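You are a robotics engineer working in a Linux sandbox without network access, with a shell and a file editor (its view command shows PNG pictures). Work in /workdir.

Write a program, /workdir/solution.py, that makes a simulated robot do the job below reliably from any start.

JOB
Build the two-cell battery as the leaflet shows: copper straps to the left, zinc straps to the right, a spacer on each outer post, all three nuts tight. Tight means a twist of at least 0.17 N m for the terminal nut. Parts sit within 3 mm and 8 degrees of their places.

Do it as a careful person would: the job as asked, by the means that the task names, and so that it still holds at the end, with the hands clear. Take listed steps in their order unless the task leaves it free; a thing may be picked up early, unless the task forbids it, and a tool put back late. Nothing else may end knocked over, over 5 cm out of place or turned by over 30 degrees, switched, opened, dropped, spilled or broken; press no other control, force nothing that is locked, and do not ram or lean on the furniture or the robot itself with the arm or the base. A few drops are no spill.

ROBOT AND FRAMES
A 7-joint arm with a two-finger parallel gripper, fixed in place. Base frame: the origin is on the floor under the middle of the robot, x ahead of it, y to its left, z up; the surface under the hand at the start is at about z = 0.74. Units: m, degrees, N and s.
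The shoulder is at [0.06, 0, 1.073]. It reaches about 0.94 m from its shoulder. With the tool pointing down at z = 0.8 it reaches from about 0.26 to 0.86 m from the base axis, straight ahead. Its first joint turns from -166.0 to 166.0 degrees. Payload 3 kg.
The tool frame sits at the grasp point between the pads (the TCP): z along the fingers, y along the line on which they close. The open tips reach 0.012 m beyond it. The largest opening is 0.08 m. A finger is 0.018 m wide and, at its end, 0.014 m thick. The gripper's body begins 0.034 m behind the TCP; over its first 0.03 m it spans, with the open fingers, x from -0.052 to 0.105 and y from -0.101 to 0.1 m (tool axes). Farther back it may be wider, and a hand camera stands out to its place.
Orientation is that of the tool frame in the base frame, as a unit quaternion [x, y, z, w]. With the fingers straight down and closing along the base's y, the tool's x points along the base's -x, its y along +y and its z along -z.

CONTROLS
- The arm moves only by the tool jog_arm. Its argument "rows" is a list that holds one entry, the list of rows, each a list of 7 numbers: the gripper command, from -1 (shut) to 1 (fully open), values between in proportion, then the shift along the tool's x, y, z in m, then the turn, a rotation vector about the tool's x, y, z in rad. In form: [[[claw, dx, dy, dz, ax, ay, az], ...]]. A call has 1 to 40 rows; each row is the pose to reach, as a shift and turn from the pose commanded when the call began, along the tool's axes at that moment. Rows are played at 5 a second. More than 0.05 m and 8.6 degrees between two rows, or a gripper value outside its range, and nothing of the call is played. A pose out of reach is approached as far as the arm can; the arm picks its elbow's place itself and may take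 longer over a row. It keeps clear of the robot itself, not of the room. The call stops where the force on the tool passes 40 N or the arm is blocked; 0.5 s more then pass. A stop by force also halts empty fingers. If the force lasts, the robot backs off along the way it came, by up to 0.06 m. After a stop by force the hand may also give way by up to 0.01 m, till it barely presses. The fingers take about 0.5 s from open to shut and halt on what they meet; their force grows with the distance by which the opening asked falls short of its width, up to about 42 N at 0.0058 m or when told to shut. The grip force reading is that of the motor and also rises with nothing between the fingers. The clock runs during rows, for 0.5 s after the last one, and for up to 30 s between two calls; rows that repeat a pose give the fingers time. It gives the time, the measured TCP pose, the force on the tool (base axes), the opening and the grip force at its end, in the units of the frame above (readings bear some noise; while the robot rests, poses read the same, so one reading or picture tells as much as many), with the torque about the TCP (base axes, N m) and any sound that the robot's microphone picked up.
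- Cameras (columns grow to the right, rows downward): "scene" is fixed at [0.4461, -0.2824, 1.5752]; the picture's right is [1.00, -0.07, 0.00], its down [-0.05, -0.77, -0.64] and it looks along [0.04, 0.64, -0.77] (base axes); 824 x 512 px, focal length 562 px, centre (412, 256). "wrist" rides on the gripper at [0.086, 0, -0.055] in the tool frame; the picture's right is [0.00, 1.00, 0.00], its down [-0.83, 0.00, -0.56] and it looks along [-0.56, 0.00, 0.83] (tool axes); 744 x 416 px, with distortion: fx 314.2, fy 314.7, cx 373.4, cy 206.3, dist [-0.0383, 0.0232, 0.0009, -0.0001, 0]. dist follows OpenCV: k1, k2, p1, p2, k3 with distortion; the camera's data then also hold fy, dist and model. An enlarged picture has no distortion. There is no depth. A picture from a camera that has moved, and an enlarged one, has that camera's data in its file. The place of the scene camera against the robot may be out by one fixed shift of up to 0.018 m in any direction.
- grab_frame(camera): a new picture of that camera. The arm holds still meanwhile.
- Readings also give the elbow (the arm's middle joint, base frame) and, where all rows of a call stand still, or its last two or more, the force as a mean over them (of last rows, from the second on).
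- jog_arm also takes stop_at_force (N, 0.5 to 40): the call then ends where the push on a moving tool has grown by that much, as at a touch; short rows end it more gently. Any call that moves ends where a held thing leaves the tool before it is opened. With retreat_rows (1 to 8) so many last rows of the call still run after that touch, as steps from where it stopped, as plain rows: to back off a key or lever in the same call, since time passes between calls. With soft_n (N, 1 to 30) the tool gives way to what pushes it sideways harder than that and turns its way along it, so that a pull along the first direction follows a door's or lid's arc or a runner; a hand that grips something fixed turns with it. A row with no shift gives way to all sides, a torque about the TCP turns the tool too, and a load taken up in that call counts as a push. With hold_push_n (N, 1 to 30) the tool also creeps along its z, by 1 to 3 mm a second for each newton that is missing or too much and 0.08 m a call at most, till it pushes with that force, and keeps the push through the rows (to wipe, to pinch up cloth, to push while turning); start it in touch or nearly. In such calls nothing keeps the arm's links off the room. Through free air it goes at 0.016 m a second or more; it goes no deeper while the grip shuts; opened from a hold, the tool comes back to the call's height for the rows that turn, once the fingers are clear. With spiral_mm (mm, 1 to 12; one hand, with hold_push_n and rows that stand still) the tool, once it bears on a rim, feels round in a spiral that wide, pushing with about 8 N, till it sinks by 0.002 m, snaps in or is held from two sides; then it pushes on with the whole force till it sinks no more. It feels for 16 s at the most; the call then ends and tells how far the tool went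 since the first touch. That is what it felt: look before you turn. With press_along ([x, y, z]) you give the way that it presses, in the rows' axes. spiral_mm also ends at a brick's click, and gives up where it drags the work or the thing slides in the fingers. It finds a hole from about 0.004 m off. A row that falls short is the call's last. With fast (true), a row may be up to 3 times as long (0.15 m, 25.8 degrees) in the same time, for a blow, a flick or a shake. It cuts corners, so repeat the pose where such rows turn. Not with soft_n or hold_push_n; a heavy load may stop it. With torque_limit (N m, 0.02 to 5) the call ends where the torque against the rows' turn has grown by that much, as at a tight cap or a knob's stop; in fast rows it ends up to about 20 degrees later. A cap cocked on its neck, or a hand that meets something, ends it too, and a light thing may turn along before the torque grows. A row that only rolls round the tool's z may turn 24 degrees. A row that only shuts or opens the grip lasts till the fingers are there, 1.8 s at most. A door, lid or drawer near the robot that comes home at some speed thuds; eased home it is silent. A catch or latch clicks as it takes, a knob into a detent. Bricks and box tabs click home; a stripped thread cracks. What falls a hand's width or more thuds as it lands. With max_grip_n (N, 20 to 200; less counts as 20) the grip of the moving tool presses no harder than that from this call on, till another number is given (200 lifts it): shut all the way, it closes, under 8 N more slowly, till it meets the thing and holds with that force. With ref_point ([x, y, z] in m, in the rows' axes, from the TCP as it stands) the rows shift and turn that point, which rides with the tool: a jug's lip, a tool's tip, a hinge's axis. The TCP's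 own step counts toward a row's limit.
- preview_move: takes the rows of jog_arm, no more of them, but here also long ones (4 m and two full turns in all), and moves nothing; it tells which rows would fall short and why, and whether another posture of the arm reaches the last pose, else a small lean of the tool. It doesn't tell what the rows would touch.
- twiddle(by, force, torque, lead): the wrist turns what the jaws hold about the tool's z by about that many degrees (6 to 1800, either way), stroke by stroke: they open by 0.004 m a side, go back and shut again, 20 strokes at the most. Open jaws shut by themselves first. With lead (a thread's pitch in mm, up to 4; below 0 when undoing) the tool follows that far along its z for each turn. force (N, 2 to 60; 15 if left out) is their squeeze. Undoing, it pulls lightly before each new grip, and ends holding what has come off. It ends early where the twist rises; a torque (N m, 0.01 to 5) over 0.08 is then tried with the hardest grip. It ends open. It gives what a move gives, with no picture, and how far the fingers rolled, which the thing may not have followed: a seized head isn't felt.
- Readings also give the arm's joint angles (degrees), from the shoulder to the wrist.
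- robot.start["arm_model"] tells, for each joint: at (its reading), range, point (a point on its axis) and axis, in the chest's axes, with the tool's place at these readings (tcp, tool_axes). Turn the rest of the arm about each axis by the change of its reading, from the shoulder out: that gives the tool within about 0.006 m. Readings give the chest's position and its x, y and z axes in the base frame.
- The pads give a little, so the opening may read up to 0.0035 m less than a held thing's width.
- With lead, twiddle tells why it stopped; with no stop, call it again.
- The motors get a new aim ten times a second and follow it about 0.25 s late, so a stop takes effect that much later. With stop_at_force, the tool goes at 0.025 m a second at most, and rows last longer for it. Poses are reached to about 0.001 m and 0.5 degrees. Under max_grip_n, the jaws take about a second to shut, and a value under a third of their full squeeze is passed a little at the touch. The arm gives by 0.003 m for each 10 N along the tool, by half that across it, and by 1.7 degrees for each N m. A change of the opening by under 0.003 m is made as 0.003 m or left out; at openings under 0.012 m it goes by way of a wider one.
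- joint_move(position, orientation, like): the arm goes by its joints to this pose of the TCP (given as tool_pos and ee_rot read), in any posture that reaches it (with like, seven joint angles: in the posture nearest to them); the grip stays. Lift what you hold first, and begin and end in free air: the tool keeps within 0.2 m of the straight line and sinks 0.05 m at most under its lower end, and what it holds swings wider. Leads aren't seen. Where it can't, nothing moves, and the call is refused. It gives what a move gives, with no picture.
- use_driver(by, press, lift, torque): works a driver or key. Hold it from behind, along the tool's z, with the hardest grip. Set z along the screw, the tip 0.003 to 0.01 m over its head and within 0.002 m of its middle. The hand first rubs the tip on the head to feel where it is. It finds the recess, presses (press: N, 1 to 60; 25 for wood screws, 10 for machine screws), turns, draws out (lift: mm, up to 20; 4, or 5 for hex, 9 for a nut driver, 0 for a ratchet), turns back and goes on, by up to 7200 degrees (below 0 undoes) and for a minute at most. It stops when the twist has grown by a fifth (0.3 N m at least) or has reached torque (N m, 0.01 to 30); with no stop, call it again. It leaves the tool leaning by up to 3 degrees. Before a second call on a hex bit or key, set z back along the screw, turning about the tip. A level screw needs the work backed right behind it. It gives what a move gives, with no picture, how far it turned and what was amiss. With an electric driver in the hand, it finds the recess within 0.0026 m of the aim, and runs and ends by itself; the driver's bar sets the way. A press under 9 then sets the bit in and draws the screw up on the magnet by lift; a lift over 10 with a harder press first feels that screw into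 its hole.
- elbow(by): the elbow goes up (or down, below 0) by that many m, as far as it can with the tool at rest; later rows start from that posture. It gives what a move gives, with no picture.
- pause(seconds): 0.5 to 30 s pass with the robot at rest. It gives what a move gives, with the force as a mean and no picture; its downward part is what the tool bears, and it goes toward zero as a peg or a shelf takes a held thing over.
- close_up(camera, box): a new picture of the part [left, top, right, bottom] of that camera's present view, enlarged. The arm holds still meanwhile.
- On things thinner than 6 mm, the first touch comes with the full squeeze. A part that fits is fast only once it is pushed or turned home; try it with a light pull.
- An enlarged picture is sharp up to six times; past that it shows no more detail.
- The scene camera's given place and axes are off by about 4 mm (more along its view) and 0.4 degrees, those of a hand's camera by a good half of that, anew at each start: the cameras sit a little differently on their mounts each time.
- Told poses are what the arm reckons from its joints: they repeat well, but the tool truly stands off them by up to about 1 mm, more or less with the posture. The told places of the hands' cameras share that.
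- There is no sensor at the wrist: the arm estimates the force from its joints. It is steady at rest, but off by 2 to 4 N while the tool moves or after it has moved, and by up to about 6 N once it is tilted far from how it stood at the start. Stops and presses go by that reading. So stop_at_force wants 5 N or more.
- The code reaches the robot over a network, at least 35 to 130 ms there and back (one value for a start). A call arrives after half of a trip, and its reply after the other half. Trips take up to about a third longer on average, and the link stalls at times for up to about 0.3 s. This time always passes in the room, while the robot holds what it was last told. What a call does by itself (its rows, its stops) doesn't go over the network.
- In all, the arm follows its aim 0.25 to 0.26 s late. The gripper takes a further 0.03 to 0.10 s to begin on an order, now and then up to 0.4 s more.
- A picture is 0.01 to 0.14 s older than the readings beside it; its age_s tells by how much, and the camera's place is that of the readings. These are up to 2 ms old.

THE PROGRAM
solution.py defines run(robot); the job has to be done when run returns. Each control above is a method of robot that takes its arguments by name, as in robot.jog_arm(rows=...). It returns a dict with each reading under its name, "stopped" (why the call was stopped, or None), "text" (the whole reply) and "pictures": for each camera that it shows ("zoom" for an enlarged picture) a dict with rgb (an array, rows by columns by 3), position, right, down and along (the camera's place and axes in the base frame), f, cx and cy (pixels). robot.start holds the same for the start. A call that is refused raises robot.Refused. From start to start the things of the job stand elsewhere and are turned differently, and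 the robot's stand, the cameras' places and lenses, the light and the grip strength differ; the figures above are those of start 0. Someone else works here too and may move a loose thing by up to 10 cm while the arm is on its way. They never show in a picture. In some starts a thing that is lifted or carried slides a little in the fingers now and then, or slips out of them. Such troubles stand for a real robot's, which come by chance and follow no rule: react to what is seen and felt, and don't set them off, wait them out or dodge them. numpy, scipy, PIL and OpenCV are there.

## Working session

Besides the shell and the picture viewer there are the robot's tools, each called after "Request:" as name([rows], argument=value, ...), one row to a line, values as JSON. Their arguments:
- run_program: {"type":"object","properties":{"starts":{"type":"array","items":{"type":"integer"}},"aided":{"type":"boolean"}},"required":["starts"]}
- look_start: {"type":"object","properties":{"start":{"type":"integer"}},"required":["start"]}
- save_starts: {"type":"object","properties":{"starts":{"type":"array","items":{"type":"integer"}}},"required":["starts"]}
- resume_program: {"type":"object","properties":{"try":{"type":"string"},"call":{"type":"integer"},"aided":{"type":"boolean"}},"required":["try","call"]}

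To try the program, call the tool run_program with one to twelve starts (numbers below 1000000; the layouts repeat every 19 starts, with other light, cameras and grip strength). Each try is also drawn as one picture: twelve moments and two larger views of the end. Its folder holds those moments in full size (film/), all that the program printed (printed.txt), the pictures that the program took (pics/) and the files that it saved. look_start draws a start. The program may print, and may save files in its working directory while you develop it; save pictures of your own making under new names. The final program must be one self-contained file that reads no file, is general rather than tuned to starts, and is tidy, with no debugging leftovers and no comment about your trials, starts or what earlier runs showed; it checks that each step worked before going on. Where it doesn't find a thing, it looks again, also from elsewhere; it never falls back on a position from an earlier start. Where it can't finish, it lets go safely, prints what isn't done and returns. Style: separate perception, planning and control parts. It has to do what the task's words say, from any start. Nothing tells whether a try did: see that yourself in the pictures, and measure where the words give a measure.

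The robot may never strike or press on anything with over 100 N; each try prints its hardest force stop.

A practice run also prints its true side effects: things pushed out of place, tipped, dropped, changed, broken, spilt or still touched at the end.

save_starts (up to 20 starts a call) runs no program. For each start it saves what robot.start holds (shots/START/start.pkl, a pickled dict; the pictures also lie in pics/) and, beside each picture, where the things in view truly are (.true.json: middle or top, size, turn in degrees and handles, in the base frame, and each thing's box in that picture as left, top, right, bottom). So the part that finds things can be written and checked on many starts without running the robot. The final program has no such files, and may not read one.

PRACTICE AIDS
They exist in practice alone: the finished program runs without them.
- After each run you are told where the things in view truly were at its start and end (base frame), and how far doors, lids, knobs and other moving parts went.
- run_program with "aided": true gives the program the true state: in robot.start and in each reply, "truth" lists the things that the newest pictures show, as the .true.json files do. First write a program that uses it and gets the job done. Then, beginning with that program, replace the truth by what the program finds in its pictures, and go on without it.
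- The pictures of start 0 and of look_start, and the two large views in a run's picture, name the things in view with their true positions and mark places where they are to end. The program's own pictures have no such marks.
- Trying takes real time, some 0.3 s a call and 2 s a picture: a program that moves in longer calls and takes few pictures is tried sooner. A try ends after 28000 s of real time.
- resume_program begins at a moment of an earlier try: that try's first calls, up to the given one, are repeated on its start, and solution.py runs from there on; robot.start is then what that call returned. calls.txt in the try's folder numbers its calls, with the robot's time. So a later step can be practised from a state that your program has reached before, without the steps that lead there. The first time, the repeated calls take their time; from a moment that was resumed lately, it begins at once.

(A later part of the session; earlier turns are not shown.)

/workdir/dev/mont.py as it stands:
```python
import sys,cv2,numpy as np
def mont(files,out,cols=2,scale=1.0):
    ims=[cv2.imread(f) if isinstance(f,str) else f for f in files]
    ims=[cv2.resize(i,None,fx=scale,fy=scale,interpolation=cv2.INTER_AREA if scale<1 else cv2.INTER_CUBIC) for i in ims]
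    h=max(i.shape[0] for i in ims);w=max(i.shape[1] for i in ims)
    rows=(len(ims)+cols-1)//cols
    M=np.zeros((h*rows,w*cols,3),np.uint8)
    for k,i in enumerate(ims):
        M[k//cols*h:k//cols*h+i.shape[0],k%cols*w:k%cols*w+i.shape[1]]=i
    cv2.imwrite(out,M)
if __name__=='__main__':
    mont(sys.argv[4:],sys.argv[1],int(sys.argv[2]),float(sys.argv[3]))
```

```bash
cd /workdir; cat dev/src/45_grasps.py dev/src/50_arm.py
```

```text
# ======================================================================================
# Planning: where the parts belong, and how to hold them
# ======================================================================================

@dataclass
class Seat:
    """A part's place in the base's frame.

    Post is the x of the stud that it goes over, early how far above its place it is let go.
    """
    name: str
    shape: Shape
    pose: np.ndarray
    post: float = None
    early: float = 0.0


def leaflet_steps():
    """The seats, in the order in which the leaflet fills them."""
    cells = (("left", -POST_PITCH / 2), ("right", POST_PITCH / 2))
    posts = (("left", -POST_PITCH), ("middle", 0.0), ("right", POST_PITCH))
    floor, layer = BASE_TOP + JAR.body.floor, SPACER.body.high

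    def in_cells(shape, z, strap=0):
        return [Seat(f"{side} {shape.name}", shape, pose((x, 0.0, z), turn(UP, 90.0 - 90.0 * strap)),
                     x + strap * STRAP_REACH if strap else None) for side, x in cells]

    def on_posts(shape, layers, early):
        return [Seat(f"{side} {shape.name}", shape, pose((x, 0.0, FLANGE_TOP + count * layer)), x,
                     early) for (side, x), count in zip(posts, layers) if count is not None]

    return [*in_cells(JAR, BASE_TOP), *in_cells(SLEEVE, floor, strap=-1), *in_cells(POT, floor),
            *on_posts(SPACER, (1, None, 0), 0.004), *in_cells(ROD, floor + POT.body.floor, strap=1),
            *on_posts(NUT, (2, 2, 2), THREAD)]


FINGER_GAP = 0.005
TURNS = pose(rotation=turn(UP, np.arange(0.0, 360.0, 15.0)))
DETOUR_COST = 6.0


@dataclass
class Transfer:
    """Takes a part to a target pose. Grip is the tool's pose in the part's frame."""
    part: Thing
    grip: np.ndarray = None
    target: np.ndarray = None
    cost: float = np.inf


def openings(shape):
    """The jaws' opening on the part, and just clear of it."""
    return 2 * shape.body.radius, min(2 * (shape.body.radius + FINGER_GAP), WIDEST)


@cache
def grips(shape):
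    """Tool poses that hold a part across its body, and their costs, the best first."""
    body, tilts = shape.body, np.r_[10, 20, 30, 38, 45, 52, 60, 90, 128, 135, 142, 160]
    pitch, depth, offset = grid(np.r_[0, tilts, -tilts, 180],
                                np.array([3.5, 5.5, 8, 10.5, 13, 18, 26, 36, 48]) / 1000,
                                np.array([0, 3, -3, 6, -6, 8.5, -8.5]) / 1000).T
    sin, cos = np.abs(heading(90.0 - pitch)[:, :2].T)
    inset = depth - PAD_HALF * sin - (PAD_TIP - PAD_BACK) / 2 * cos
    z = np.where(np.abs(pitch) <= 90, body.high - inset, body.low + inset)
    tools = backed_off(pose(np.column_stack([offset, 0 * z, z]), hand_rotation(0.0, pitch)),
                       (PAD_TIP + PAD_BACK) / 2)
    line = apply(invert(tools), grid([-0.0012, 0.0012], [0.0], steps(body.low, body.high, 0.0005)))
    on_pad = (np.abs(line[..., 0]) < PAD_HALF) & (line[..., 2] > PAD_BACK) & (
        line[..., 2] < PAD_TIP - 0.001)
    height = body.high - body.low
    held = on_pad.reshape(len(tools), 2, -1).mean(axis=2).min(axis=1) * height / min(height, 0.017)
    cost = (6.0 * np.maximum(1.0 - held, 0.0) ** 2 + 80.0 * np.abs(offset) + 10.0 * depth
            + 0.4 * (pitch % 180 != 0))
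    return [(tools[k], cost[k]) for k in np.argsort(cost) if held[k] > 0.35]


def fouls_hand(shape, tools):
    """Which of a stack of grips have some of the part in the way of the hand."""
    shut, wide = openings(shape)
    points = apply(invert(tools), shape.hull)
    in_way = np.zeros(points.shape[:2], bool)
    for box in HAND + fingers(shut + 0.0025, wide):
        beside = (points[..., :2] < np.subtract(box.low[:2], 0.001)) | (
            points[..., :2] > np.add(box.high[:2], 0.001))
        in_way |= ~beside.any(axis=2) & (points[..., 2] < box.high[2] + 0.0005)
    return in_way.any(axis=1)


def blindness(shape, tools):
    """The cost of a stack of grips from which the camera sees little of the part's lug."""
    marks = np.concatenate([shape.lug.ring(radius, z, 6)[0] for radius, z in (
        (shape.lug.radius, shape.lug.high), (0.003, shape.lug.low - 0.012))])
    in_hand, eye = apply(invert(tools), marks), CAMERA_MOUNT[:3, 3]
    seen = apply(invert(CAMERA_MOUNT), in_hand)
    hidden = (np.abs(seen[..., :2]) > seen[..., 2:] * FIELD_OF_VIEW).any(axis=2)
    points = in_hand.reshape(-1, 3)
    for box in fingers(*[openings(shape)[0]] * 2):
        hidden |= box.blocks(points, unit(eye - points)).reshape(hidden.shape)
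    askew = wrap(bearing(apply(tools, eye)))
    return np.where(hidden.mean(axis=1) > 0.5, np.inf, 5.0 * hidden.mean(axis=1) + (askew / 90) ** 2)


def hand_cost(tools, shape, ground, cost):
    """Adds how tight it is to come to a stack of tool poses and to leave them."""
    cost = cost.copy()
    for distance, weight in ((0.0, 1.0), (0.02, 0.2), (BACK_OFF, 0.2)):
        open_ = np.isfinite(cost)
        if open_.any():
            back = backed_off(tools[open_], distance)
            cost[open_] += weight * crowding(back, ground, *openings(shape))
    return cost


def levelled(T):
    """The turn about a part's axis after which its y axis is level."""
    return pose(rotation=turn(UP, bearing(T[2, :3]) if lean(T) > 5 else 0.0))


def plan_transfer(part, targets, ground, keep_yaw=False):
    """The best way to take a part to one of the targets.

    The part may end turned about its axis unless keep_yaw is set; then there is one target.
    """
    shape, best = part.shape, Transfer(part)
    turns = levelled(part.pose) @ TURNS
    ends = targets @ turns if keep_yaw else targets
    for grip, flaw in grips(shape):
        if flaw >= best.cost:
            break
        at_part, at_end = part.pose @ turns @ grip, ends @ grip
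        take, put = posture_cost(at_part), posture_cost(at_end, steady=True)

        def totals():
            return flaw + take + (put if keep_yaw else put.min())

        if totals().min() >= best.cost:
            continue
        take[fouls_hand(shape, grip[None] if shape.round else turns @ grip) | np.isinf(take)] = np.inf
        if keep_yaw:
            take += blindness(shape, turns @ grip)
        take[totals() >= best.cost] = np.inf
        take = hand_cost(at_part, shape, ground, take)
        put[flaw + put + (take if keep_yaw else take.min()) >= best.cost] = np.inf
        put = hand_cost(at_end, shape, ground, put)
        k = totals().argmin()
        if totals()[k] < best.cost:
            end = ends[k if keep_yaw else put.argmin()]
            best = Transfer(part, turns[k] @ grip, end @ invert(turns[k]), totals()[k])
    return best


def plan_seating(part, seat_pose, ground):
    if part.shape.round:
        return plan_transfer(part, seat_pose @ TURNS, ground)
    return plan_transfer(part, seat_pose, ground, keep_yaw=True)


def free_spot(scene, ground):
    """The most open place on the table that is within easy reach."""
    depth, width = scene.table_size
    spots = apply(scene.table, grid(np.arange(0.05, depth, 0.02),
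                                    np.arange(0.05 - width / 2, width / 2 - 0.05, 0.02), [TABLE_Z]))
    radii = np.arange(0.0, 0.15, 0.01)
    around = (heading(np.arange(0.0, 360.0, 10.0))[:, None] * radii[:, None])
    heights = ground.height(spots[:, None, None] + around, level=2) - TABLE_Z
    room = np.where(heights > 0.002, radii + 0.5 * np.maximum(0.06 - heights, 0.0), 0.15)
    room = np.where((heights[..., :6] > 0.002).any(axis=(1, 2)), -1.0, room.min(axis=(1, 2)))
    return spots[np.argmax(room - np.maximum(np.abs(span(spots, SHOULDER) - 0.5) - 0.1, 0.0))]


def resting_on(spot, shape, tilt):
    """Poses of a part that is set down on a spot with some tilt, turned any way."""
    R = turn(EY, tilt)
    return pose(spot - UP * (shape.hull @ R[2]).min()) @ TURNS @ pose(rotation=R)


def plan_regrasp(part, scene, ground):
    """The best way to set a part down in the open: upright, or else on its side."""
    spot = free_spot(scene, ground)
    tilts = [(0.0,), (12.0, -12.0)] + ([(90.0, -90.0)] if part.shape.round else [])
    for choice in tilts:
        targets = np.concatenate([resting_on(spot, part.shape, tilt) for tilt in choice])
        transfer = plan_transfer(part, targets, ground)
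        if np.isfinite(transfer.cost):
            break
    transfer.cost += DETOUR_COST
    return transfer


def plan_set_down(load, scene):
    """Where in the open a part can be set down as the hand holds it now."""
    ground = Ground(scene)
    spot = free_spot(scene, ground)
    targets = np.concatenate([resting_on(spot, load.shape, tilt) for tilt in (0.0, 90.0, -90.0)])
    tools = targets @ invert(load.pose)
    cost = hand_cost(tools, load.shape, ground, posture_cost(tools)) + lean(targets) / 10.0
    return targets[cost.argmin()]


def plan_twiddle(nut, ground):
    """The upright grip on a nut that sits on its stud, with room for the wrist to turn."""
    top = apply(nut.pose, NUT.body.high * UP)
    return pose(top + (PAD_TIP - 0.009) * UP, hand_rotation(azimuth(top) + ROLL_MIDDLE))


def sits(part, seat, base):
    """Whether a part is on its seat, well within what the job allows."""
    off = invert(base @ seat.pose) @ part.pose
    play = part.shape.lug is None and seat.post is not None
    aside = span(apply(off, [np.zeros(3), 2 * part.shape.middle]), 0.0).max()
    height = off[2, 3] - (THREAD if part.shape is NUT else 0.0)
    yaw = bearing(off[:3, 0]) if part.shape.lug else 0.0
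    return bool(aside < (0.003 if play else 0.0023) and abs(height) < 0.003
                and lean(off) < 6.0 and abs(yaw) < 5.0)


# ======================================================================================
# Control: the arm and its camera
# ======================================================================================

TOUCH, GRIP, FIRM_GRIP = 8.0, 22.0, 40.0


class Setback(Exception):
    """A step went wrong in a way that a new look and another try may mend."""


class Stuck(Exception):
    """The job cannot go on."""


def separation(A, B):
    """Distance and angle between poses."""
    between = np.swapaxes(A[..., :3, :3], -1, -2) @ B[..., :3, :3]
    return (np.linalg.norm(A[..., :3, 3] - B[..., :3, 3], axis=-1),
            np.degrees(Rotation.from_matrix(between).magnitude()))


def paced(leg, stride):
    """Poses along a leg, a row apart, that start and end gently."""
    distance, angle = separation(leg[:-1], leg[1:])
    effort = np.r_[0.0, np.cumsum(np.maximum(distance / stride, angle / 7.0) + 1e-9)]
    if effort[-1] < 0.002:
        return leg[:0]
    count = int(np.ceil(effort[-1]))
    pace = np.ones(1) if effort[-1] < 0.3 else np.r_[0.3, 0.7, np.ones(count - 1), 0.7, 0.3]
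    marks = np.minimum(np.cumsum(pace) / pace.sum(), 1.0) * effort[-1]
    place = np.column_stack([np.interp(marks, effort, leg[:, k, 3]) for k in range(3)])
    return pose(place, Slerp(effort, Rotation.from_matrix(leg[:, :3, :3]))(marks).as_matrix())


class Arm:
    """Moves the tool through poses in the base frame, and takes pictures.

    Tool is the measured pose, aim the commanded one, load the held part in the tool's frame.
    """

    def __init__(self, robot):
        self.robot = robot
        self.camera = Camera()
        self.note(robot.start)
        self.aim = self.tool
        self.opening = WIDEST
        self.load = None
        lens = robot.start["pictures"]["wrist"]
        self.lens = lens["f"], np.array([lens["cx"], lens["cy"]])
        self.picture_size = np.array(lens["rgb"].shape[1::-1])

    def note(self, reply):
        self.tool = pose(reply["tool_pos"], Rotation.from_quat(reply["ee_rot"]).as_matrix())
        self.width = reply["width"]
        return reply["stopped"]

    def rows(self, poses):
        relative = invert(self.aim) @ poses
        claw = np.full(len(poses), np.clip(2.0 * self.opening / WIDEST - 1.0, -1.0, 1.0))
        turns = Rotation.from_matrix(relative[:, :3, :3]).as_rotvec()
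        return [np.column_stack([claw, relative[:, :3, 3], turns]).tolist()]

    def grasps(self, shape):
        return abs(self.width - openings(shape)[0]) < 0.004

    def play(self, poses, **options):
        """Plays poses as rows. Gives the reason if the arm stopped on the way."""
        while len(poses):
            count = np.argmax(np.r_[separation(self.aim, poses[:40])[1] > 120.0, True])
            batch, poses = poses[:count], poses[count:]
            stopped = self.note(self.robot.jog_arm(rows=self.rows(batch), **options))
            distance, angle = separation(self.tool, batch[-1])
            astray = distance > 0.002 or angle > 1.5
            self.aim = self.tool if stopped or astray else batch[-1]
            if self.load and ("left the tool" in (stopped or "") or not self.grasps(self.load.shape)):
                self.load = None
                raise Setback("the part slipped out of the fingers")
            if stopped or distance > 0.01 or angle > 5.0:
                return stopped or "the pose was not reached"
        return None

    def move(self, goal, stride=0.03, **options):
        return self.play(paced(np.array([self.aim, goal]), stride), **options)

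    def feel(self, goal):
        """Moves slowly, and stops at a touch."""
        return self.move(goal, stride=0.005, stop_at_force=TOUCH)

    def follow(self, legs):
        up, across, down = legs
        rows = np.concatenate([paced(up, 0.02), paced(across, 0.035), paced(down, 0.025)])
        stopped = self.play(rows)
        if stopped:
            raise Setback(f"the arm stopped on its way: {stopped}")

    def open(self, opening):
        self.opening, self.load = opening, None
        self.play(self.aim[None])

    def shut(self, force):
        self.opening = 0.0
        self.play(self.aim[None], max_grip_n=force)

    def twiddle(self, angle, torque):
        """Runs a nut down its thread. Tells whether the twist rose to the torque."""
        stopped = self.note(self.robot.twiddle(by=angle, force=15.0, torque=torque,
                                               lead=1000 * np.sign(angle) * THREAD_LEAD))
        self.aim, self.opening = self.tool, self.width
        return "torque asked for" in (stopped or "")

    def look(self, points=None):
        """A picture that is enlarged to hold the given points, or else the whole view."""
        low, high = np.zeros(2), self.picture_size
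        if points is not None:
            local = apply(invert(self.tool @ CAMERA_MOUNT), points)
            uv = local[:, :2] / np.maximum(local[:, 2:], 0.01) * self.lens[0] + self.lens[1]
            uv = np.clip(uv, 0, self.picture_size)
            size = np.clip(np.ptp(uv, axis=0) + 40, self.picture_size / 6, self.picture_size)
            low = np.clip((uv.min(axis=0) + uv.max(axis=0) - size) / 2, 0, high - size)
            high = low + size
        reply = self.robot.close_up(camera="wrist", box=[float(v) for v in (*low, *high)])
        corners = [grid(*zip(np.add(box.low, -0.0007), np.add(box.high, 0.0007)))
                   for box in fingers(self.width, self.width)]
        return View(reply["pictures"]["zoom"], self.camera, [apply(self.tool, c) for c in corners])
```

```bash
cd /workdir; cat dev/src/60_lookout.py dev/src/70_job.py; cat dev/harness.py dev/solution_dev.py dev/lg.sh dev/build.py
```

```text
# ======================================================================================
# Control: keeping track of the scene
# ======================================================================================

KIT = {BLOCK: 1, BOARD: 1, SLEEVE: 2, POT: 2, ROD: 2, NUT: 3, SPACER: 2, JAR: 2}


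class Lookout:
    """Moves the camera about and keeps the scene up to date."""

    def __init__(self, arm):
        self.arm = arm
        self.scene = None
        self.base = None

    def travel(self, goal, ground=None):
        load = self.arm.load
        points = apply(load.pose, load.shape.hull) if load else np.zeros((0, 3))
        legs = route(self.arm.aim, goal, self.scene, ground or Ground(self.scene), points)
        if legs is None:
            raise Setback("there is no clear way")
        self.arm.follow(legs)

    def views_of(self, points, distance, yaws):
        """Whole views of some points, from those sides that the arm can get to."""
        ground, views = Ground(self.scene), []
        self.arm.opening = WIDEST
        for point, yaw in zip(points, yaws):
            goal = vantage(point, distance, ground, yaw)
            if goal is not None:
                with suppress(Setback):
                    self.travel(goal, ground)
                    views.append(self.arm.look())
        return views

    def sweep(self, turned=0.0):
        """Views that together show all of the table that the arm can reach."""
        table, side = self.scene.table, 0.27 * self.scene.table_size[1]
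        points = [(x, y * side, TABLE_Z + 0.02) for x, y in (
            (0.15, -1), (0.15, 0), (0.15, 1), (0.38, 1), (0.38, 0), (0.38, -1))]
        return self.views_of(apply(table, points), 0.36, [bearing(table[:3, 0]) + turned] * 6)

    def overview(self, direction):
        """From high up: the table, the light's colour and the leaflet."""
        high = pose(SHOULDER + 0.42 * heading(direction) + 0.18 * UP, hand_rotation(direction, -8))
        shares = np.linspace(0.0, 1.0, 20)
        self.arm.play(paced(blend(self.arm.aim, high, shares, shares), 0.04))
        view = self.arm.look()
        self.arm.camera.cast = np.median(view.tint[blue_pixels(view)], axis=0)
        scene = find_table([view])
        leaflet = scene and scene.table_size.min() > 0.5 and find_leaflet([view], scene)
        if leaflet:
            scene.things.append(leaflet)
            self.scene = scene

    def find_base(self, views):
        """Finds the base, and looks at it from three sides to calibrate the camera."""
        fits = search(BASE, views, self.scene, count=3)
        if not fits:
            return []
        base, more = Thing(BASE, fits[0].pose, settled=True), []
        ground = Ground(replace(self.scene, things=[*self.scene.things, base]))
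        middle = base.pose[:3, 3]
        for turned in (-85.0, 0.0, 85.0):
            with suppress(Setback):
                self.travel(pose(middle + 0.23 * UP, hand_rotation(azimuth(middle) + turned)), ground)
                more.append(self.arm.look())
        base.pose = calibrate(self.arm.camera, base.pose, more)
        if base.pose is not None:
            self.scene.things.append(base)
            self.base = base
        return more

    def missing(self):
        return {shape: count - len(self.scene.all(shape)) for shape, count in KIT.items()
                if count > len(self.scene.all(shape))}

    def review(self, views, near=None):
        """Drops what the views show to be gone, and searches them for what is missing."""
        scene = self.scene
        for thing in [t for t in scene.things if t.shape in KIT and not t.settled]:
            fit = locate(thing.shape, thing.pose, views, scene.besides(thing))
            if fit.seen > 0.6 and fit.quality < FAIR:
                scene.things.remove(thing)
            elif fit.seen > 0.6:
                thing.pose = fit.pose
        for anyhow in (False, True):
            for shape, count in self.missing().items():
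                for fit in search(shape, views, scene, near, anyhow and shape in PARTS, count + 3):
                    if count and not clashes(shape, fit.pose[None], scene)[0]:
                        scene.things.append(Thing(shape, fit.pose))
                        count -= 1

    def survey(self):
        """Finds the table, the base and all the parts."""
        table = find_table([View(self.arm.robot.start["pictures"]["scene"], Camera())])
        middle = apply(table.table, table.table_size[0] / 2 * EX) if table else self.arm.aim[:3, 3]
        for turned in (0.0, -15.0, 15.0, -40.0, 40.0):
            if not self.scene:
                self.overview(azimuth(middle) + turned)
        if not self.scene:
            raise Stuck("the table and the leaflet are not to be seen")
        self.take_stock()
        if not self.base:
            raise Stuck("the base is not to be seen")

    def take_stock(self):
        """Looks over the whole table, from other sides too while something is missing."""
        for turned in (0.0, 70.0, -60.0):
            views = self.sweep(turned)
            if views and not self.base:
                views += self.find_base(views)
            if views and self.base:
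                self.review(views)
                if not self.missing():
                    return

    def look_around(self, point):
        """After trouble at some point: looks there, and all over if that isn't enough."""
        point = np.r_[point[:2], TABLE_Z + 0.02]
        views = self.views_of([point] * 2, 0.3, azimuth(point) + np.array([-30.0, 60.0]))
        if views:
            self.review(views, near=(point, 0.22))
        if self.missing():
            self.take_stock()

    def inspect(self, thing):
        """Takes a close look at a thing from where the hand is. Tells whether it is there."""
        view = self.arm.look(apply(thing.pose, thing.shape.hull))
        fit = locate(thing.shape, thing.pose, [view], self.scene.besides(thing))
        if fit.quality > FAIR and fit.seen > 0.1:
            thing.pose = fit.pose
            return True
        return False

    def inspect_load(self, post=None):
        """Finds how the part sits in the fingers. Gives how far the post is off its place."""
        arm, load = self.arm, self.arm.load
        points = apply(arm.tool @ load.pose, load.shape.hull)
        if post is not None:
            points = np.r_[points, apply(post, POST.hull[POST.hull[:, 2] > FLANGE_TOP - 0.01])]
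        view = arm.look(points)
        fit = locate_held(load.shape, arm.tool, load.pose, view, self.scene.besides())
        if fit.quality < FAIR:
            raise Setback("the part is not where it was gripped")
        load.pose = invert(arm.tool) @ fit.pose
        if post is None:
            return np.zeros(3)
        others = [*self.scene.besides(self.base), (load.shape, fit.pose)]
        fit = fit_shape(POST, post, [view], (0.0012, 0.0012, 0.0007, 0.05, 0.05, 0.01), 0.004,
                        others=others, pivot=STUD_TOP * UP)
        return apply(fit.pose, STUD_TOP * UP) - apply(post, STUD_TOP * UP) if (
            fit.quality > FAIR) else np.zeros(3)


# ======================================================================================
# Control: the job
# ======================================================================================

TRIES = 10
TIGHT = 0.28


class Builder:
    """Fills the seats one after another, and checks each before it goes on."""

    def __init__(self, robot):
        self.arm = Arm(robot)
        self.lookout = Lookout(self.arm)
        self.todo = leaflet_steps()
        self.focus = self.arm.aim[:3, 3]

    @property
    def scene(self):
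        return self.lookout.scene

    def build(self):
        self.lookout.survey()
        while self.todo:
            seat = self.todo[0]
            part = self.persist(seat, lambda: self.fill(seat))
            if seat.shape is NUT:
                self.persist(seat, lambda: self.tighten(part, seat))
            self.todo.pop(0)

    def persist(self, seat, step):
        """Repeats a step till it gives a result, and recovers from its setbacks."""
        for _ in range(TRIES):
            try:
                result = step()
                if result:
                    return result
            except Setback as setback:
                print(f"{seat.name}: {setback}")
                self.free_hand()
                self.lookout.look_around(self.focus)
        raise Stuck(f"the {seat.name} did not work out")

    def fill(self, seat):
        """Brings a part to the seat, or on its way there. Gives the part once it sits."""
        transfer, direct = self.choose(seat)
        part = transfer.part
        if not self.pick(transfer):
            return None
        if not direct:
            self.put(transfer.target)
            return None
        part = self.put(transfer.target, seat)
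        if not self.lookout.inspect(part):
            raise Setback("the part is not on its seat")
        part.settled = sits(part, seat, self.lookout.base.pose)
        return part if part.settled else None

    def choose(self, seat):
        """The easiest transfer for a seat, and whether it goes straight there."""
        target = shifted(self.lookout.base.pose @ seat.pose, seat.early * UP)
        options = []
        for part in [thing for thing in self.scene.all(seat.shape) if not thing.settled]:
            ground = Ground(self.scene, [part])
            options.append((plan_seating(part, target, ground), True))
            if options[-1][0].cost > DETOUR_COST and not part.regrasped:
                options.append((plan_regrasp(part, self.scene, ground), False))
        options = [option for option in options if np.isfinite(option[0].cost)]
        if not options:
            raise Setback("there is none within reach")
        return min(options, key=lambda option: option[0].cost)

    def pick(self, transfer):
        """Grips the part. Gives False if a close look shows that it needs a new plan."""
        arm, part = self.arm, transfer.part
        self.focus, planned = part.pose[:3, 3], part.pose @ transfer.grip
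        arm.opening = WIDEST
        self.lookout.travel(backed_off(planned))
        if not self.lookout.inspect(part):
            self.scene.things.remove(part)
            raise Setback("the part is no longer there")
        grasp = part.pose @ transfer.grip
        distance, angle = separation(planned, grasp)
        if distance > 0.005 or angle > 8.0:
            return False
        arm.opening = openings(part.shape)[1]
        arm.play(np.array([backed_off(grasp)] * 3))
        if arm.feel(grasp):
            raise Setback("the hand met something on its way to the part")
        arm.shut(FIRM_GRIP if part.shape is ROD else GRIP)
        if not arm.grasps(part.shape):
            raise Setback("the fingers missed the part")
        self.scene.things.remove(part)
        arm.load = Thing(part.shape, invert(transfer.grip))
        return True

    def put(self, target, seat=None):
        """Carries the held part to the target and lets go of it there."""
        arm, load = self.arm, self.arm.load
        post = None
        if seat and seat.post is not None:
            post = self.lookout.base.pose @ pose(seat.post * EX)

        def raised(lift):
            return shifted(target, lift * UP) @ invert(load.pose)

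        clear = CARRY_Z - apply(target, load.shape.hull)[:, 2].min()
        try:
            self.lookout.travel(raised(clear))
            for _ in range(3):
                self.lookout.inspect_load()
                arm.move(raised(clear))
                if post is not None:
                    hole = load.shape.lug.low if load.shape.lug else 0.0
                    over = TABLE_Z + STUD_TOP + 0.005 - target[2, 3] - hole
                    if arm.feel(raised(over)):
                        arm.move(raised(clear))
                        continue
                    offset = self.lookout.inspect_load(post)
                    post, target = shifted(post, offset), shifted(target, offset)
                    arm.move(raised(over))
                arm.feel(raised(0.0))
                if arm.tool[2, 3] - raised(0.0)[2, 3] < 0.0025:
                    return self.release(target)
                arm.move(shifted(arm.aim, (raised(clear)[2, 3] - arm.aim[2, 3]) * UP), stride=0.01)
            raise Setback("the part does not go down")
        finally:
            self.focus = arm.tool[:3, 3]

    def release(self, place):
        arm, part = self.arm, Thing(self.arm.load.shape, place)
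        self.scene.things.append(part)
        arm.open(openings(part.shape)[1])
        arm.feel(backed_off(arm.aim, 0.03))
        arm.opening = WIDEST
        arm.move(backed_off(arm.aim, BACK_OFF - 0.03))
        return part

    def tighten(self, nut, seat):
        """Runs the nut down. Tells whether it is tight and has come down on the straps."""
        arm, home = self.arm, self.lookout.base.pose @ seat.pose
        self.focus = home[:3, 3]
        grasp = plan_twiddle(nut, Ground(self.scene, [nut]))
        arm.opening = openings(NUT)[1]
        self.lookout.travel(backed_off(grasp, 0.03))
        if arm.feel(grasp):
            raise Setback("the hand met something on its way to the nut")
        risen = arm.twiddle(1800.0, TIGHT)
        nut.pose = shifted(nut.pose, (arm.tool[2, 3] - grasp[2, 3]) * UP)
        arm.feel(backed_off(arm.aim, 0.03))
        if not self.lookout.inspect(nut):
            raise Setback("the nut is not to be seen")
        return risen and abs(nut.pose[2, 3] - home[2, 3]) < 0.0025

    def free_hand(self):
        """Sets down what the hand holds, and draws the hand away from everything."""
        arm = self.arm
        if arm.load:
            with suppress(Setback):
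                self.put(plan_set_down(arm.load, self.scene))
        if not arm.load:
            arm.open(min(arm.width + 2 * FINGER_GAP, WIDEST))
            arm.feel(backed_off(arm.aim, 0.03))

    def withdraw(self):
        if self.scene:
            self.free_hand()
            self.arm.move(at_height(self.arm.aim, max(self.arm.aim[2, 3], TABLE_Z + 0.25)))


def run(robot):
    builder = Builder(robot)
    try:
        builder.build()
    except (Stuck, robot.Refused) as trouble:
        print(f"Stopped: {trouble}")
    builder.withdraw()
    if builder.todo:
        print("Not done:", ", ".join(seat.name for seat in builder.todo))
    else:
        print("The battery is built and its three nuts are tight.")
"""Development wrapper: logs calls, saves views, logs fits against the truth."""
import sys,time,pickle,cv2,numpy as np,os,resource,traceback
sys.path.insert(0,'/workdir/dev')
cv2.setNumThreads(1)
np.set_printoptions(precision=4,suppress=True,linewidth=200)
OUT=sys.stdout
class Spy:
    def __init__(s,robot): s.r=robot; s.start=robot.start; s.Refused=robot.Refused; s.n=0; s.last=robot.start; s.truth=robot.start.get('truth'); s.t=robot.start['t']
    def __getattr__(s,name):
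        f=getattr(s.r,name)
        def call(**kw):
            r=f(**kw); s.n+=1
            if 'tool_pos' in r: s.last=r
            if r.get('truth'): s.truth=r['truth']
            if name not in('close_up','preview_move'):
                o={k:v for k,v in kw.items() if k!='rows'}
                extra={k:v for k,v in r.items() if k not in STD}
                print('#%d %s n=%d %s t=%.0f p=%s F=%s w=%.4f j=%s %s %s'%(s.n,name[:3],len(kw.get('rows',[[]])[0]),o or '',r['t'],r['tool_pos'],r['wrist_force'],r['width'],[round(j) for j in r['joint angles']],'STOP '+r['stopped'] if r['stopped'] else '',extra or ''))
            return r
        return call
STD={'stopped','text','t','tool_pos','ee_rot','wrist_force','moment','width','grip_force','joint angles','elbow','chest position','chest axes','pictures','truth','scene','wrist','mean force',"joints allow a turn about the tool's z of"}
TN={'jar':'battery jar','copper sleeve':'copper sleeve','porous pot':'porous pot','zinc rod':'zinc rod','spacer':'spacer washer','nut':'terminal nut','parts board':'parts board','rod block':'rod block','leaflet':'leaflet'}
def mm(v): return '['+' '.join('%.1f'%(1000*x) for x in v)+']'
def setup(M,robot):
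    sys.stdout=open('log.txt','w',buffering=1)
    spy=Spy(robot); look=M.Arm.look; count=[0]
    def logged(self,points=None):
        v=look(self,points); v.name='v%03d'%count[0]; count[0]+=1
        cv2.imwrite(v.name+'.png',v.rgb[:,:,::-1],[cv2.IMWRITE_PNG_COMPRESSION,1])
        pickle.dump(dict(position=v.told[:3,3],right=v.told[:3,0],down=v.told[:3,1],along=v.told[:3,2],f=v.f,cx=v.centre[0]+.5,cy=v.centre[1]+.5,tp=self.tool[:3,3],tR=self.tool[:3,:3],w=self.width,truth=spy.truth,seat=self.camera.seat,cast=self.camera.cast),open(v.name+'.pkl','wb'))
        print('#%d look %s f=%.0f'%(spy.n,v.name,v.f)); return v
    M.Arm.look=logged
    def versus(shape,T):
        c=[t for t in spy.truth or [] if t['name']==TN.get(shape.name)]
        if not c: return ''
        P=M.apply(T,shape.hull); mid=(P.min(0)+P.max(0))/2
        if shape.lug and M.lean(T)<10: mid=M.apply(T,(shape.hull.min(0)+shape.hull.max(0))/2)
        t=min(c,key=lambda t:np.linalg.norm(mid-t['centre']))
        s='TRUTH d=%s tilt %s'%(mm(mid-t['centre']),t['tilt'])
        if shape.lug: s+=' dyaw %.1f'%M.wrap(M.bearing(T[:3,0])-t['yaw']-(180 if shape is M.SLEEVE else 0))
        return s
    depth=[0]; fits=[]
    def traced(name):
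        f=getattr(M,name)
        def g(*a,**k):
            depth[0]+=1
            try: r=f(*a,**k)
            finally: depth[0]-=1
            if depth[0]==0:
                shape=a[0]
                if name=='search':
                    print('  search',shape.name,'anyhow' if len(a)>4 and a[4] else '',' | '.join('q%.2f s%.1f %s l%.0f %s'%(x.quality,x.seen,x.pose[:3,3].round(3),M.lean(x.pose),versus(shape,x.pose)) for x in r[:5]))
                elif name!='calibrate':
                    guess,views=(a[1]@a[2],[a[3]]) if name=='locate_held' else (a[1],a[2])
                    d=M.invert(guess)@r.pose
                    fits.append((name,shape.name,[v.name for v in views],guess,r.pose,r.quality,r.seen,[(s.name,T) for s,T in (k.get('others') or (a[-1] if name!='fit_shape' else []))]))
                    pickle.dump(fits,open('fits.pkl','wb'))
                    print('  %s %s q%.2f s%.2f moved %s rot %s lean %.1f %s'%(name,shape.name,r.quality,r.seen,mm(M.apply(r.pose,shape.middle)-M.apply(guess,shape.middle)),np.degrees(M.Rotation.from_matrix(d[:3,:3]).as_rotvec()).round(1),M.lean(r.pose),versus(shape,r.pose)))
            return r
        setattr(M,name,g)
    for n in('search','locate','locate_held','fit_shape','calibrate'): traced(n)
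    choose=M.Builder.choose
    def chosen(self,seat):
        sc=self.scene
        pickle.dump(dict(table=sc.table,size=sc.table_size,things=[(t.shape.name,t.pose) for t in sc.things],settled=[t.settled for t in sc.things],seat=self.arm.camera.seat,cast=self.arm.camera.cast),open('scene.pkl' if not os.path.exists('scene.pkl') else 'scene_%d.pkl'%spy.n,'wb'))
        out=choose(self,seat); t,direct=out; a,b=t.part.pose@t.grip,t.target@t.grip
        print('== %s %s cost %.1f depth %.4f off %.4f tilt %.0f/%.0f roll %.0f/%.0f r %.2f at %s  [%s]'%(seat.name,'direct' if direct else 'STAGE',t.cost,t.part.shape.body.high-t.grip[2,3]+.012,M.span(t.grip[:3,3],0),180-M.lean(a),180-M.lean(b),*[M.swing_and_yaw(x)[1]-M.azimuth(x[:3,3]) for x in (a,b)],M.span(a[:3,3],M.SHOULDER),t.part.pose[:3,3].round(3),usage()))
        return out
    M.Builder.choose=chosen
    sits=M.sits
    def sat(part,seat,base):
        r=sits(part,seat,base); off=M.invert(base@seat.pose)@part.pose
        print('  SITS' if r else '  NOT SEATED',seat.name,mm(off[:3,3]),'lean %.1f yaw %.1f'%(M.lean(off),M.bearing(off[:3,0]) if part.shape.lug else 0)); return r
    M.sits=sat
    def say(*a):
        print('!!',*a); print(*a,file=OUT)
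    M.print=say
    return spy
T0=time.time()
def usage():
    u=resource.getrusage(resource.RUSAGE_SELF); return 'real %.0f cpu %.0f s %.0f MB'%(time.time()-T0,u.ru_utime+u.ru_stime,u.ru_maxrss/1024)
def run(M,robot):
    spy=setup(M,robot)
    try: M.run(spy)
    except Exception:
        traceback.print_exc(file=sys.stdout); raise
    finally: print('END',usage()); print(usage(),'sim',spy.last['t'],file=OUT)
import sys; sys.path.insert(0,'/workdir/dev')
import harness, main
def run(robot): harness.run(main,robot)
#!/bin/bash
# lg.sh run from-pattern nlines : compact log excerpt
grep -A$3 -m1 -E "$2" runs/$1/log.txt | sed -e "s/{'stop_at_force': 8.0}/feel/" -e 's/ j=\[[^]]*\]//' -e 's/STOP stopped in/STOP/' -e 's/: the force on the tool changed by as much.*/ touch/' -e 's/, / /g' | cut -c1-${4:-170}
import glob
src=''.join(open(f).read() for f in sorted(glob.glob('/workdir/dev/src/*.py'))).rstrip()+'\n'
open('/workdir/dev/main.py','w').write(src)
```

```bash
cd /workdir; cat dev/tools.py dev/show.py; cat /tmp/a8.py
```

```text
import sys,pickle,cv2,numpy as np,glob,time
sys.path.insert(0,'/workdir/dev')
import build
import main as M
from main import *
from mont import mont
np.set_printoptions(precision=4,suppress=True,linewidth=160)
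def fingers_of(T,w):
    out=[]
    for s in(1,-1):
        for lo,hi in(((-.0095,0,-.008),(.0095,.0145,.0125)),):
            out.append(apply(T,grid([lo[0],hi[0]],s*(w/2+np.array([lo[1],hi[1]])),[lo[2],hi[2]])))
        out.append(apply(T,np.r_[grid([-.0105,.0105],s*(w/2+np.array([.005,.017])),[-.004]),grid([-.012,.012],s*(w/2+np.array([.008,.030])),[-.035])]))
    return out
def lv(name,cam):
    p=pickle.load(open(name+'.pkl','rb')); p['rgb']=cv2.imread(name+'.png')[:,:,::-1].copy()
    T=pose(p['tp'],p['tR']); v=View(p,cam,fingers_of(T,p['w'])); v.truth=p['truth']; v.tool=T; v.w=p['w']; return v
def draw(v,items,mask=True,gain=1.0):
    im=np.clip(v.rgb[:,:,::-1]*gain,0,255).astype(np.uint8).copy()
    if mask:
        cs,_=cv2.findContours(v.hidden,0,1); cv2.drawContours(im,cs,-1,(255,0,255),1)
    for shape,T in items:
        P,t,_=visible_edges(shape,T,v,())
        for u,w in v.project(P)[0]: cv2.circle(im,(int(round(u)),int(round(w))),0 if v.f<400 else 1,(0,255,0),-1)
    return im
NAMES={'battery jar':JAR,'copper sleeve':SLEEVE,'porous pot':POT,'zinc rod':ROD,'spacer washer':SPACER,'terminal nut':NUT,'parts board':BOARD,'rod block':BLOCK}
def true_pose(t):
    s=NAMES[t['name']]; c=np.array(t['centre']); y=t['yaw']; c[2]=t['foot_top_z'][0]
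    if s is SLEEVE: c=c+.01725*heading(y); y+=180
    if s is ROD: c=c-.026*heading(y)
    return s,pose(c,turn(UP,y))
BASES={1:(.492,.451,-45),14:(.494,.523,-45),9:(.564,.379,-45),7:(.344,-.458,-135)}
KEY={'jar':'battery jar','sleeve':'copper sleeve','pot':'porous pot','rod':'zinc rod','washer':'spacer washer','nut':'terminal nut'}
def centre_truth(v,name):
    return min((t for t in v.truth if t['name']==name),key=lambda t:np.linalg.norm(v.project(np.array(t['centre']))[0]-[v.width/2,v.height/2]))
def calibrated(s,pre='cal'):
    cam=Camera(); x,y,a=BASES[s]; B=pose([x,y,.74],turn(UP,a))
    vs=[lv(f'/workdir/runs/009_start{s}/{pre}{k}',cam) for k in range(3)]
    for _ in range(2): B=calibrate(cam,B,vs)
    return cam,B,vs
def load_scene(d):
    sc=pickle.load(open(d+'/scene.pkl','rb')); S={s.name:s for s in (*PARTS,BASE,BOARD,BLOCK,LEAFLET)}
    scene=Scene(sc['table'],sc['size'],[Thing(S[n],T) for n,T in sc['things']])
    cam=Camera(); cam.seat=sc['seat']; cam.cast=sc['cast']
    return scene,cam
def all_truth(d,n=10):
    tr={}
    for f in sorted(glob.glob(d+'/v*.pkl'))[:n]:
        for t in pickle.load(open(f,'rb'))['truth'] or []:
            tr[(t['name'],tuple(np.round(t['centre'],2)))]=t
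    return list(tr.values())
SHAPES={s.name:s for s in (*PARTS,BASE,BOARD,BLOCK,LEAFLET,POST)}
def rv(d,name):
    p=pickle.load(open(f'{d}/{name}.pkl','rb')); cam=Camera(); cam.seat=p['seat']; cam.cast=p['cast']
    p['rgb']=cv2.imread(f'{d}/{name}.png')[:,:,::-1].copy(); T=pose(p['tp'],p['tR'])
    corners=[grid(*zip(np.add(b.low,-.0007),np.add(b.high,.0007))) for b in fingers(p['w'],p['w'])]
    v=View(p,cam,[apply(T,c) for c in corners]); v.truth=p['truth']; v.tool=T; v.w=p['w']; v.name=name; return v
def fits_of(d,name):
    return [dict(kind=k,shape=SHAPES[s],guess=g,pose=T,q=q,seen=se,others=[(SHAPES[n],P) for n,P in o]) for k,s,vs,g,T,q,se,o in pickle.load(open(d+'/fits.pkl','rb')) if name in vs]
def overlay(v,items,scale=2,gain=1.0,size=(760,560)):
    k=min(size[0]/v.width,size[1]/v.height)
    im=cv2.resize(np.clip(v.rgb[:,:,::-1]*gain,0,255).astype(np.uint8),None,fx=k,fy=k,interpolation=cv2.INTER_CUBIC)
    for it,col in zip(items,[(0,255,0),(255,255,0),(0,0,255),(255,0,255)]*9):
        P,t,_=visible_edges(it[0],it[1],v,it[2] if len(it)>2 else ())
        for u,w in (v.project(P)[0]+.5)*k-.5: cv2.circle(im,(int(round(u)),int(round(w))),1,col,-1)
    cv2.putText(im,v.name,(5,18),0,.6,(255,255,255),1)
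    out=np.zeros((size[1],size[0],3),np.uint8); out[:im.shape[0],:im.shape[1]]=im[:size[1],:size[0]]; return out
def sheet(ims,cols=2,out='/tmp/m.png'):
    ims=ims+[np.zeros_like(ims[0])]*(-len(ims)%cols)
    cv2.imwrite(out,np.vstack([np.hstack(ims[k:k+cols]) for k in range(0,len(ims),cols)]))
# show.py run view... : pictures with the fits drawn in
import sys; sys.path.insert(0,'/workdir/dev')
from tools import *
d='/workdir/runs/'+sys.argv[1]; ims=[]
for n in sys.argv[2:]:
    plain=n.endswith('p'); n='v%03d'%int(n.rstrip('p')); v=rv(d,n)
    ims.append(overlay(v,[] if plain else [(f['shape'],f['pose'],f['others']) for f in fits_of(d,n)]))
sheet(ims)
import sys; sys.path.insert(0,'/workdir/dev')
from tools import *
for d in sys.argv[1:]:
  d='/workdir/runs/'+d
  F=pickle.load(open(d+'/fits.pkl','rb'))
  for i,(k,s,vs,g,T,q,se,o) in enumerate(F):
    if s=='post':
        h=F[i-1]; sh=SHAPES[h[1]]; v=rv(d,vs[0])
        hole=apply(h[4],[sh.lug.x,0,sh.lug.low] if sh.lug else [0,0,0.]); top=apply(T,STUD_TOP*UP)
        ray=unit((top-v.eye)*[1,1,0])
        t=min([t for t in v.truth if NAMES.get(t['name']) is sh],key=lambda t:np.linalg.norm(np.array(t['centre'])-hole))
        print(vs[0],h[1],'hole',hole,'top',top,'guess',apply(g,STUD_TOP*UP),'ray',ray[:2].round(2),'truth',t['centre'],t['foot_top_z'])
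```

View /workdir/start0/pics/000_scene.png

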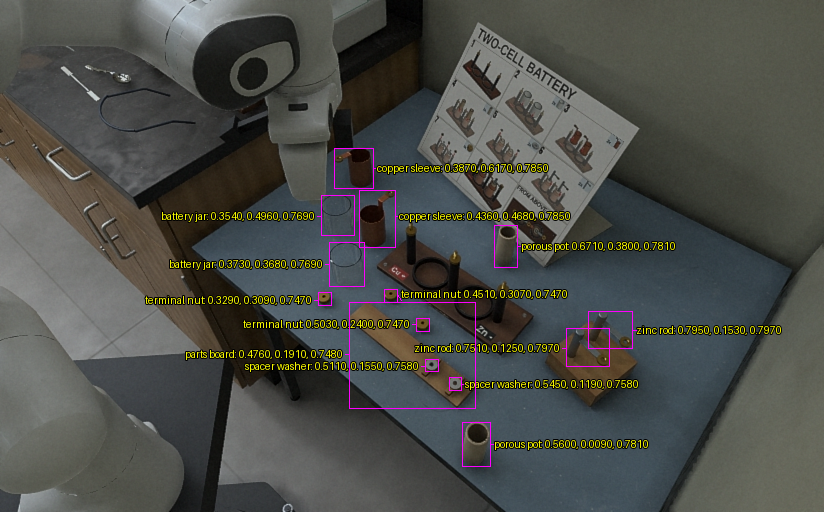

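```bash
cd /workdir; ls runs/011_start19 | grep -v '^v' ; grep -n "twi" runs/011_start19/log.txt | cut -c1-500; dev/lg.sh 011_start19 "== left nut" 45; python dev/show.py 011_start23 42 50 24 26
```

```text
calls.txt
film
film.png
fits.pkl
log.txt
pics
printed.txt
scene.pkl
scene_107.pkl
scene_123.pkl
scene_139.pkl
scene_155.pkl
scene_171.pkl
scene_33.pkl
scene_46.pkl
scene_62.pkl
scene_81.pkl
scene_94.pkl
solution.py
269:#190 twi n=0 {'by': 1800.0, 'force': 15.0, 'torque': 0.28, 'lead': np.float64(1.0)} t=473 p=[0.4934, 0.3805, 0.871] F=[-0.9, -0.2, 0.1] w=0.0350 j=[77, 27, -36, 121, 25, 40, 118]  {'fingers rolled': 1080.0, 'strokes': 7}
== left nut direct cost 0.5 depth 0.0130 off 0.0030 tilt 0/0 roll 42/94 r 0.41 at [0.33  0.308 0.741]  [real 610 cpu 62 s 338 MB]
#172 jog n=18  t=384 p=[0.3298 0.3112 0.8086] F=[-0.5 -0.3 -0.1] w=0.0796  
#173 look v046 f=1382
  locate nut q0.72 s0.84 moved [-0.5 -0.2 -0.5] rot [ 0. -0. -0.] lean 0.0 TRUTH d=[-1.0 -1.5 0.6] tilt 0
#174 jog n=3  t=386 p=[0.3298 0.311 0.8083] F=[-0.7 -0.8 0.2] w=0.0337  
#175 jog n=15 feel t=390 p=[0.3292 0.3108 0.7532] F=[-0.3 0.4 -0.7] w=0.0337  
#176 jog n=1 {'max_grip_n': 22.0} t=391 p=[0.3293 0.3107 0.7531] F=[-0.4 0.5 -0.7] w=0.0221  
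#177 jog n=20  t=395 p=[0.4912 0.3821 0.8927] F=[-0.2 -0.4 0.4] w=0.0221  
#178 look v047 f=1104
  locate_held nut q0.79 s0.55 moved [-1.3 -0.0 0.8] rot [-0.4  0.7 -5. ] lean 0.4 TRUTH d=[0.1 -1.1 0.6] tilt 0
#179 jog n=4  t=397 p=[0.4922 0.382 0.8914] F=[-0.2 0.4 -1.1] w=0.0221  
#180 jog n=6 feel t=399 p=[0.4919 0.3822 0.8773] F=[-0.8 -1.4 0.3] w=0.0221  
#181 look v048 f=718
  locate_held nut q0.73 s0.55 moved [-0.1 0.2 -0.7] rot [-0.1  0.1  0.6] lean 0.1 TRUTH d=[-0.1 -0.7 0.5] tilt 1
  fit_shape post q0.80 s0.25 moved [0.1 0.5 -0.1] rot [-0. -0.  0.] lean 0.2 
#182 jog n=1  t=400 p=[0.4918 0.3819 0.8782] F=[-0.9 -0.7 -0.4] w=0.0221  
#183 jog n=6 feel t=402 p=[0.4921 0.3816 0.8689] F=[-0.1 -0.5 0.3] w=0.0221 STOP row 6 touch
#184 jog n=1  t=403 p=[0.4923 0.3827 0.869] F=[-0.1 -0.2 0.4] w=0.0333  
#185 jog n=10 feel t=405 p=[0.492 0.3823 0.8988] F=[-0.1 -0.2 -1.2] w=0.0333  
#186 jog n=4  t=406 p=[0.4918 0.3829 0.9244] F=[0.2 0.7 -0.2] w=0.0799  
#187 look v049 f=1391
  locate nut q0.80 s0.84 moved [0.6 -0.6 0.9] rot [-0.2  0.1 -0. ] lean 0.0 TRUTH d=[-0.8 -0.7 0.5] tilt 0
  SITS left nut [0.5 0.4 6.8] lean 0.2 yaw 0.0
#188 jog n=11  t=410 p=[0.4929 0.3802 0.9036] F=[1.1 0.5 0.7] w=0.0330  
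#189 jog n=10 feel t=412 p=[0.4931 0.3805 0.874] F=[0.2 -0.9 1.3] w=0.0330  
#190 twi n=0 {'by': 1800.0 'force': 15.0 'torque': 0.28 'lead': np.float64(1.0)} t=473 p=[0.4934 0.3805 0.871] F=[-0.9 -0.2 0.1] w=0.0350  {'fingers rolled': 1080.0 'stro
#191 jog n=10 feel t=476 p=[0.494 0.3808 0.9012] F=[1.1 -0.2 -1.1] w=0.0350  
#192 look v050 f=1314
  locate nut q0.63 s0.87 moved [-0.2 1.2 0.2] rot [ 0.  0. -0.] lean 0.0 TRUTH d=[-1.0 0.5 1.2] tilt 0
!! left nut: there is no clear way
#193 jog n=1  t=477 p=[0.4941 0.3807 0.901] F=[1.0 -0.2 -1.1] w=0.0449  
#194 jog n=10 feel t=479 p=[0.4936 0.3798 0.9312] F=[0.3 0.4 -0.5] w=0.0449  
#195 jog n=19  t=482 p=[0.4927 0.3813 0.9332] F=[0.0 1.2 0.0] w=0.0799  {'out of reach approached as far as the arm can': 'row 6 (row 6: joint 7 at its end (1 is at the s
#196 jog n=19  t=483 p=[0.4923 0.3796 0.9329] F=[-0.1 1.9 -0.1] w=0.0799  {'out of reach approached as far as the arm can': 'row 2 (row 2: joint 7 at its end (1 is at the
#197 jog n=19  t=484 p=[0.4914 0.3775 0.9326] F=[0.3 0.9 -1.1] w=0.0513  {'out of reach approached as far as the arm can': 'row 2 (row 2: joint 2 7 at its end (1 is at th
!! left nut: the arm stopped on its way: the pose was not reached
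#198 jog n=1  t=485 p=[0.4914 0.3777 0.9327] F=[0.4 0.9 -0.9] w=0.0609  
#199 jog n=10 feel t=487 p=[0.4932 0.378 0.9632] F=[-0.2 -0.2 -1.3] w=0.0609  
#200 jog n=18  t=488 p=[0.4932 0.378 0.9631] F=[1.2 0.6 -1.4] w=0.0799  {'out of reach approached as far as the arm can': 'row 2 (row 2: joint 7 at its end (1 is at the s
#201 jog n=19  t=490 p=[0.4919 0.3774 0.9619] F=[0.1 0.3 0.7] w=0.0799  {'out of reach approached as far as the arm can': 'row 2 (row 2: joint 7 at its end (1 is at the s
#202 jog n=19  t=490 p=[0.492 0.3777 0.9615] F=[1.0 -0.4 -0.7] w=0.0486  {'out of reach approached as far as the arm can': 'row 2 (row 2: joint 7 at its end (1 is at the 
!! left nut: the arm stopped on its way: the pose was not reached
#203 jog n=1  t=491 p=[0.492 0.3777 0.9615] F=[1.0 -0.5 -0.7] w=0.0592  
#204 jog n=10 feel t=494 p=[0.4924 0.3779 0.9913] F=[0.6 0.0 -1.8] w=0.0592  
#205 jog n=18  t=495 p=[0.4917 0.3769 0.9917] F=[0.4 1.3 -0.5] w=0.0799  {'out of reach approached as far as the arm can': 'row 2 (row 2: joint 2 7 at its end (1 is at th
#206 jog n=19  t=496 p=[0.4923 0.3758 0.9919] F=[1.1 1.7 0.3] w=0.0799  {'out of reach approached as far as the arm can': 'row 2 (row 2: joint 2 7 at its end (1 is at the
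```

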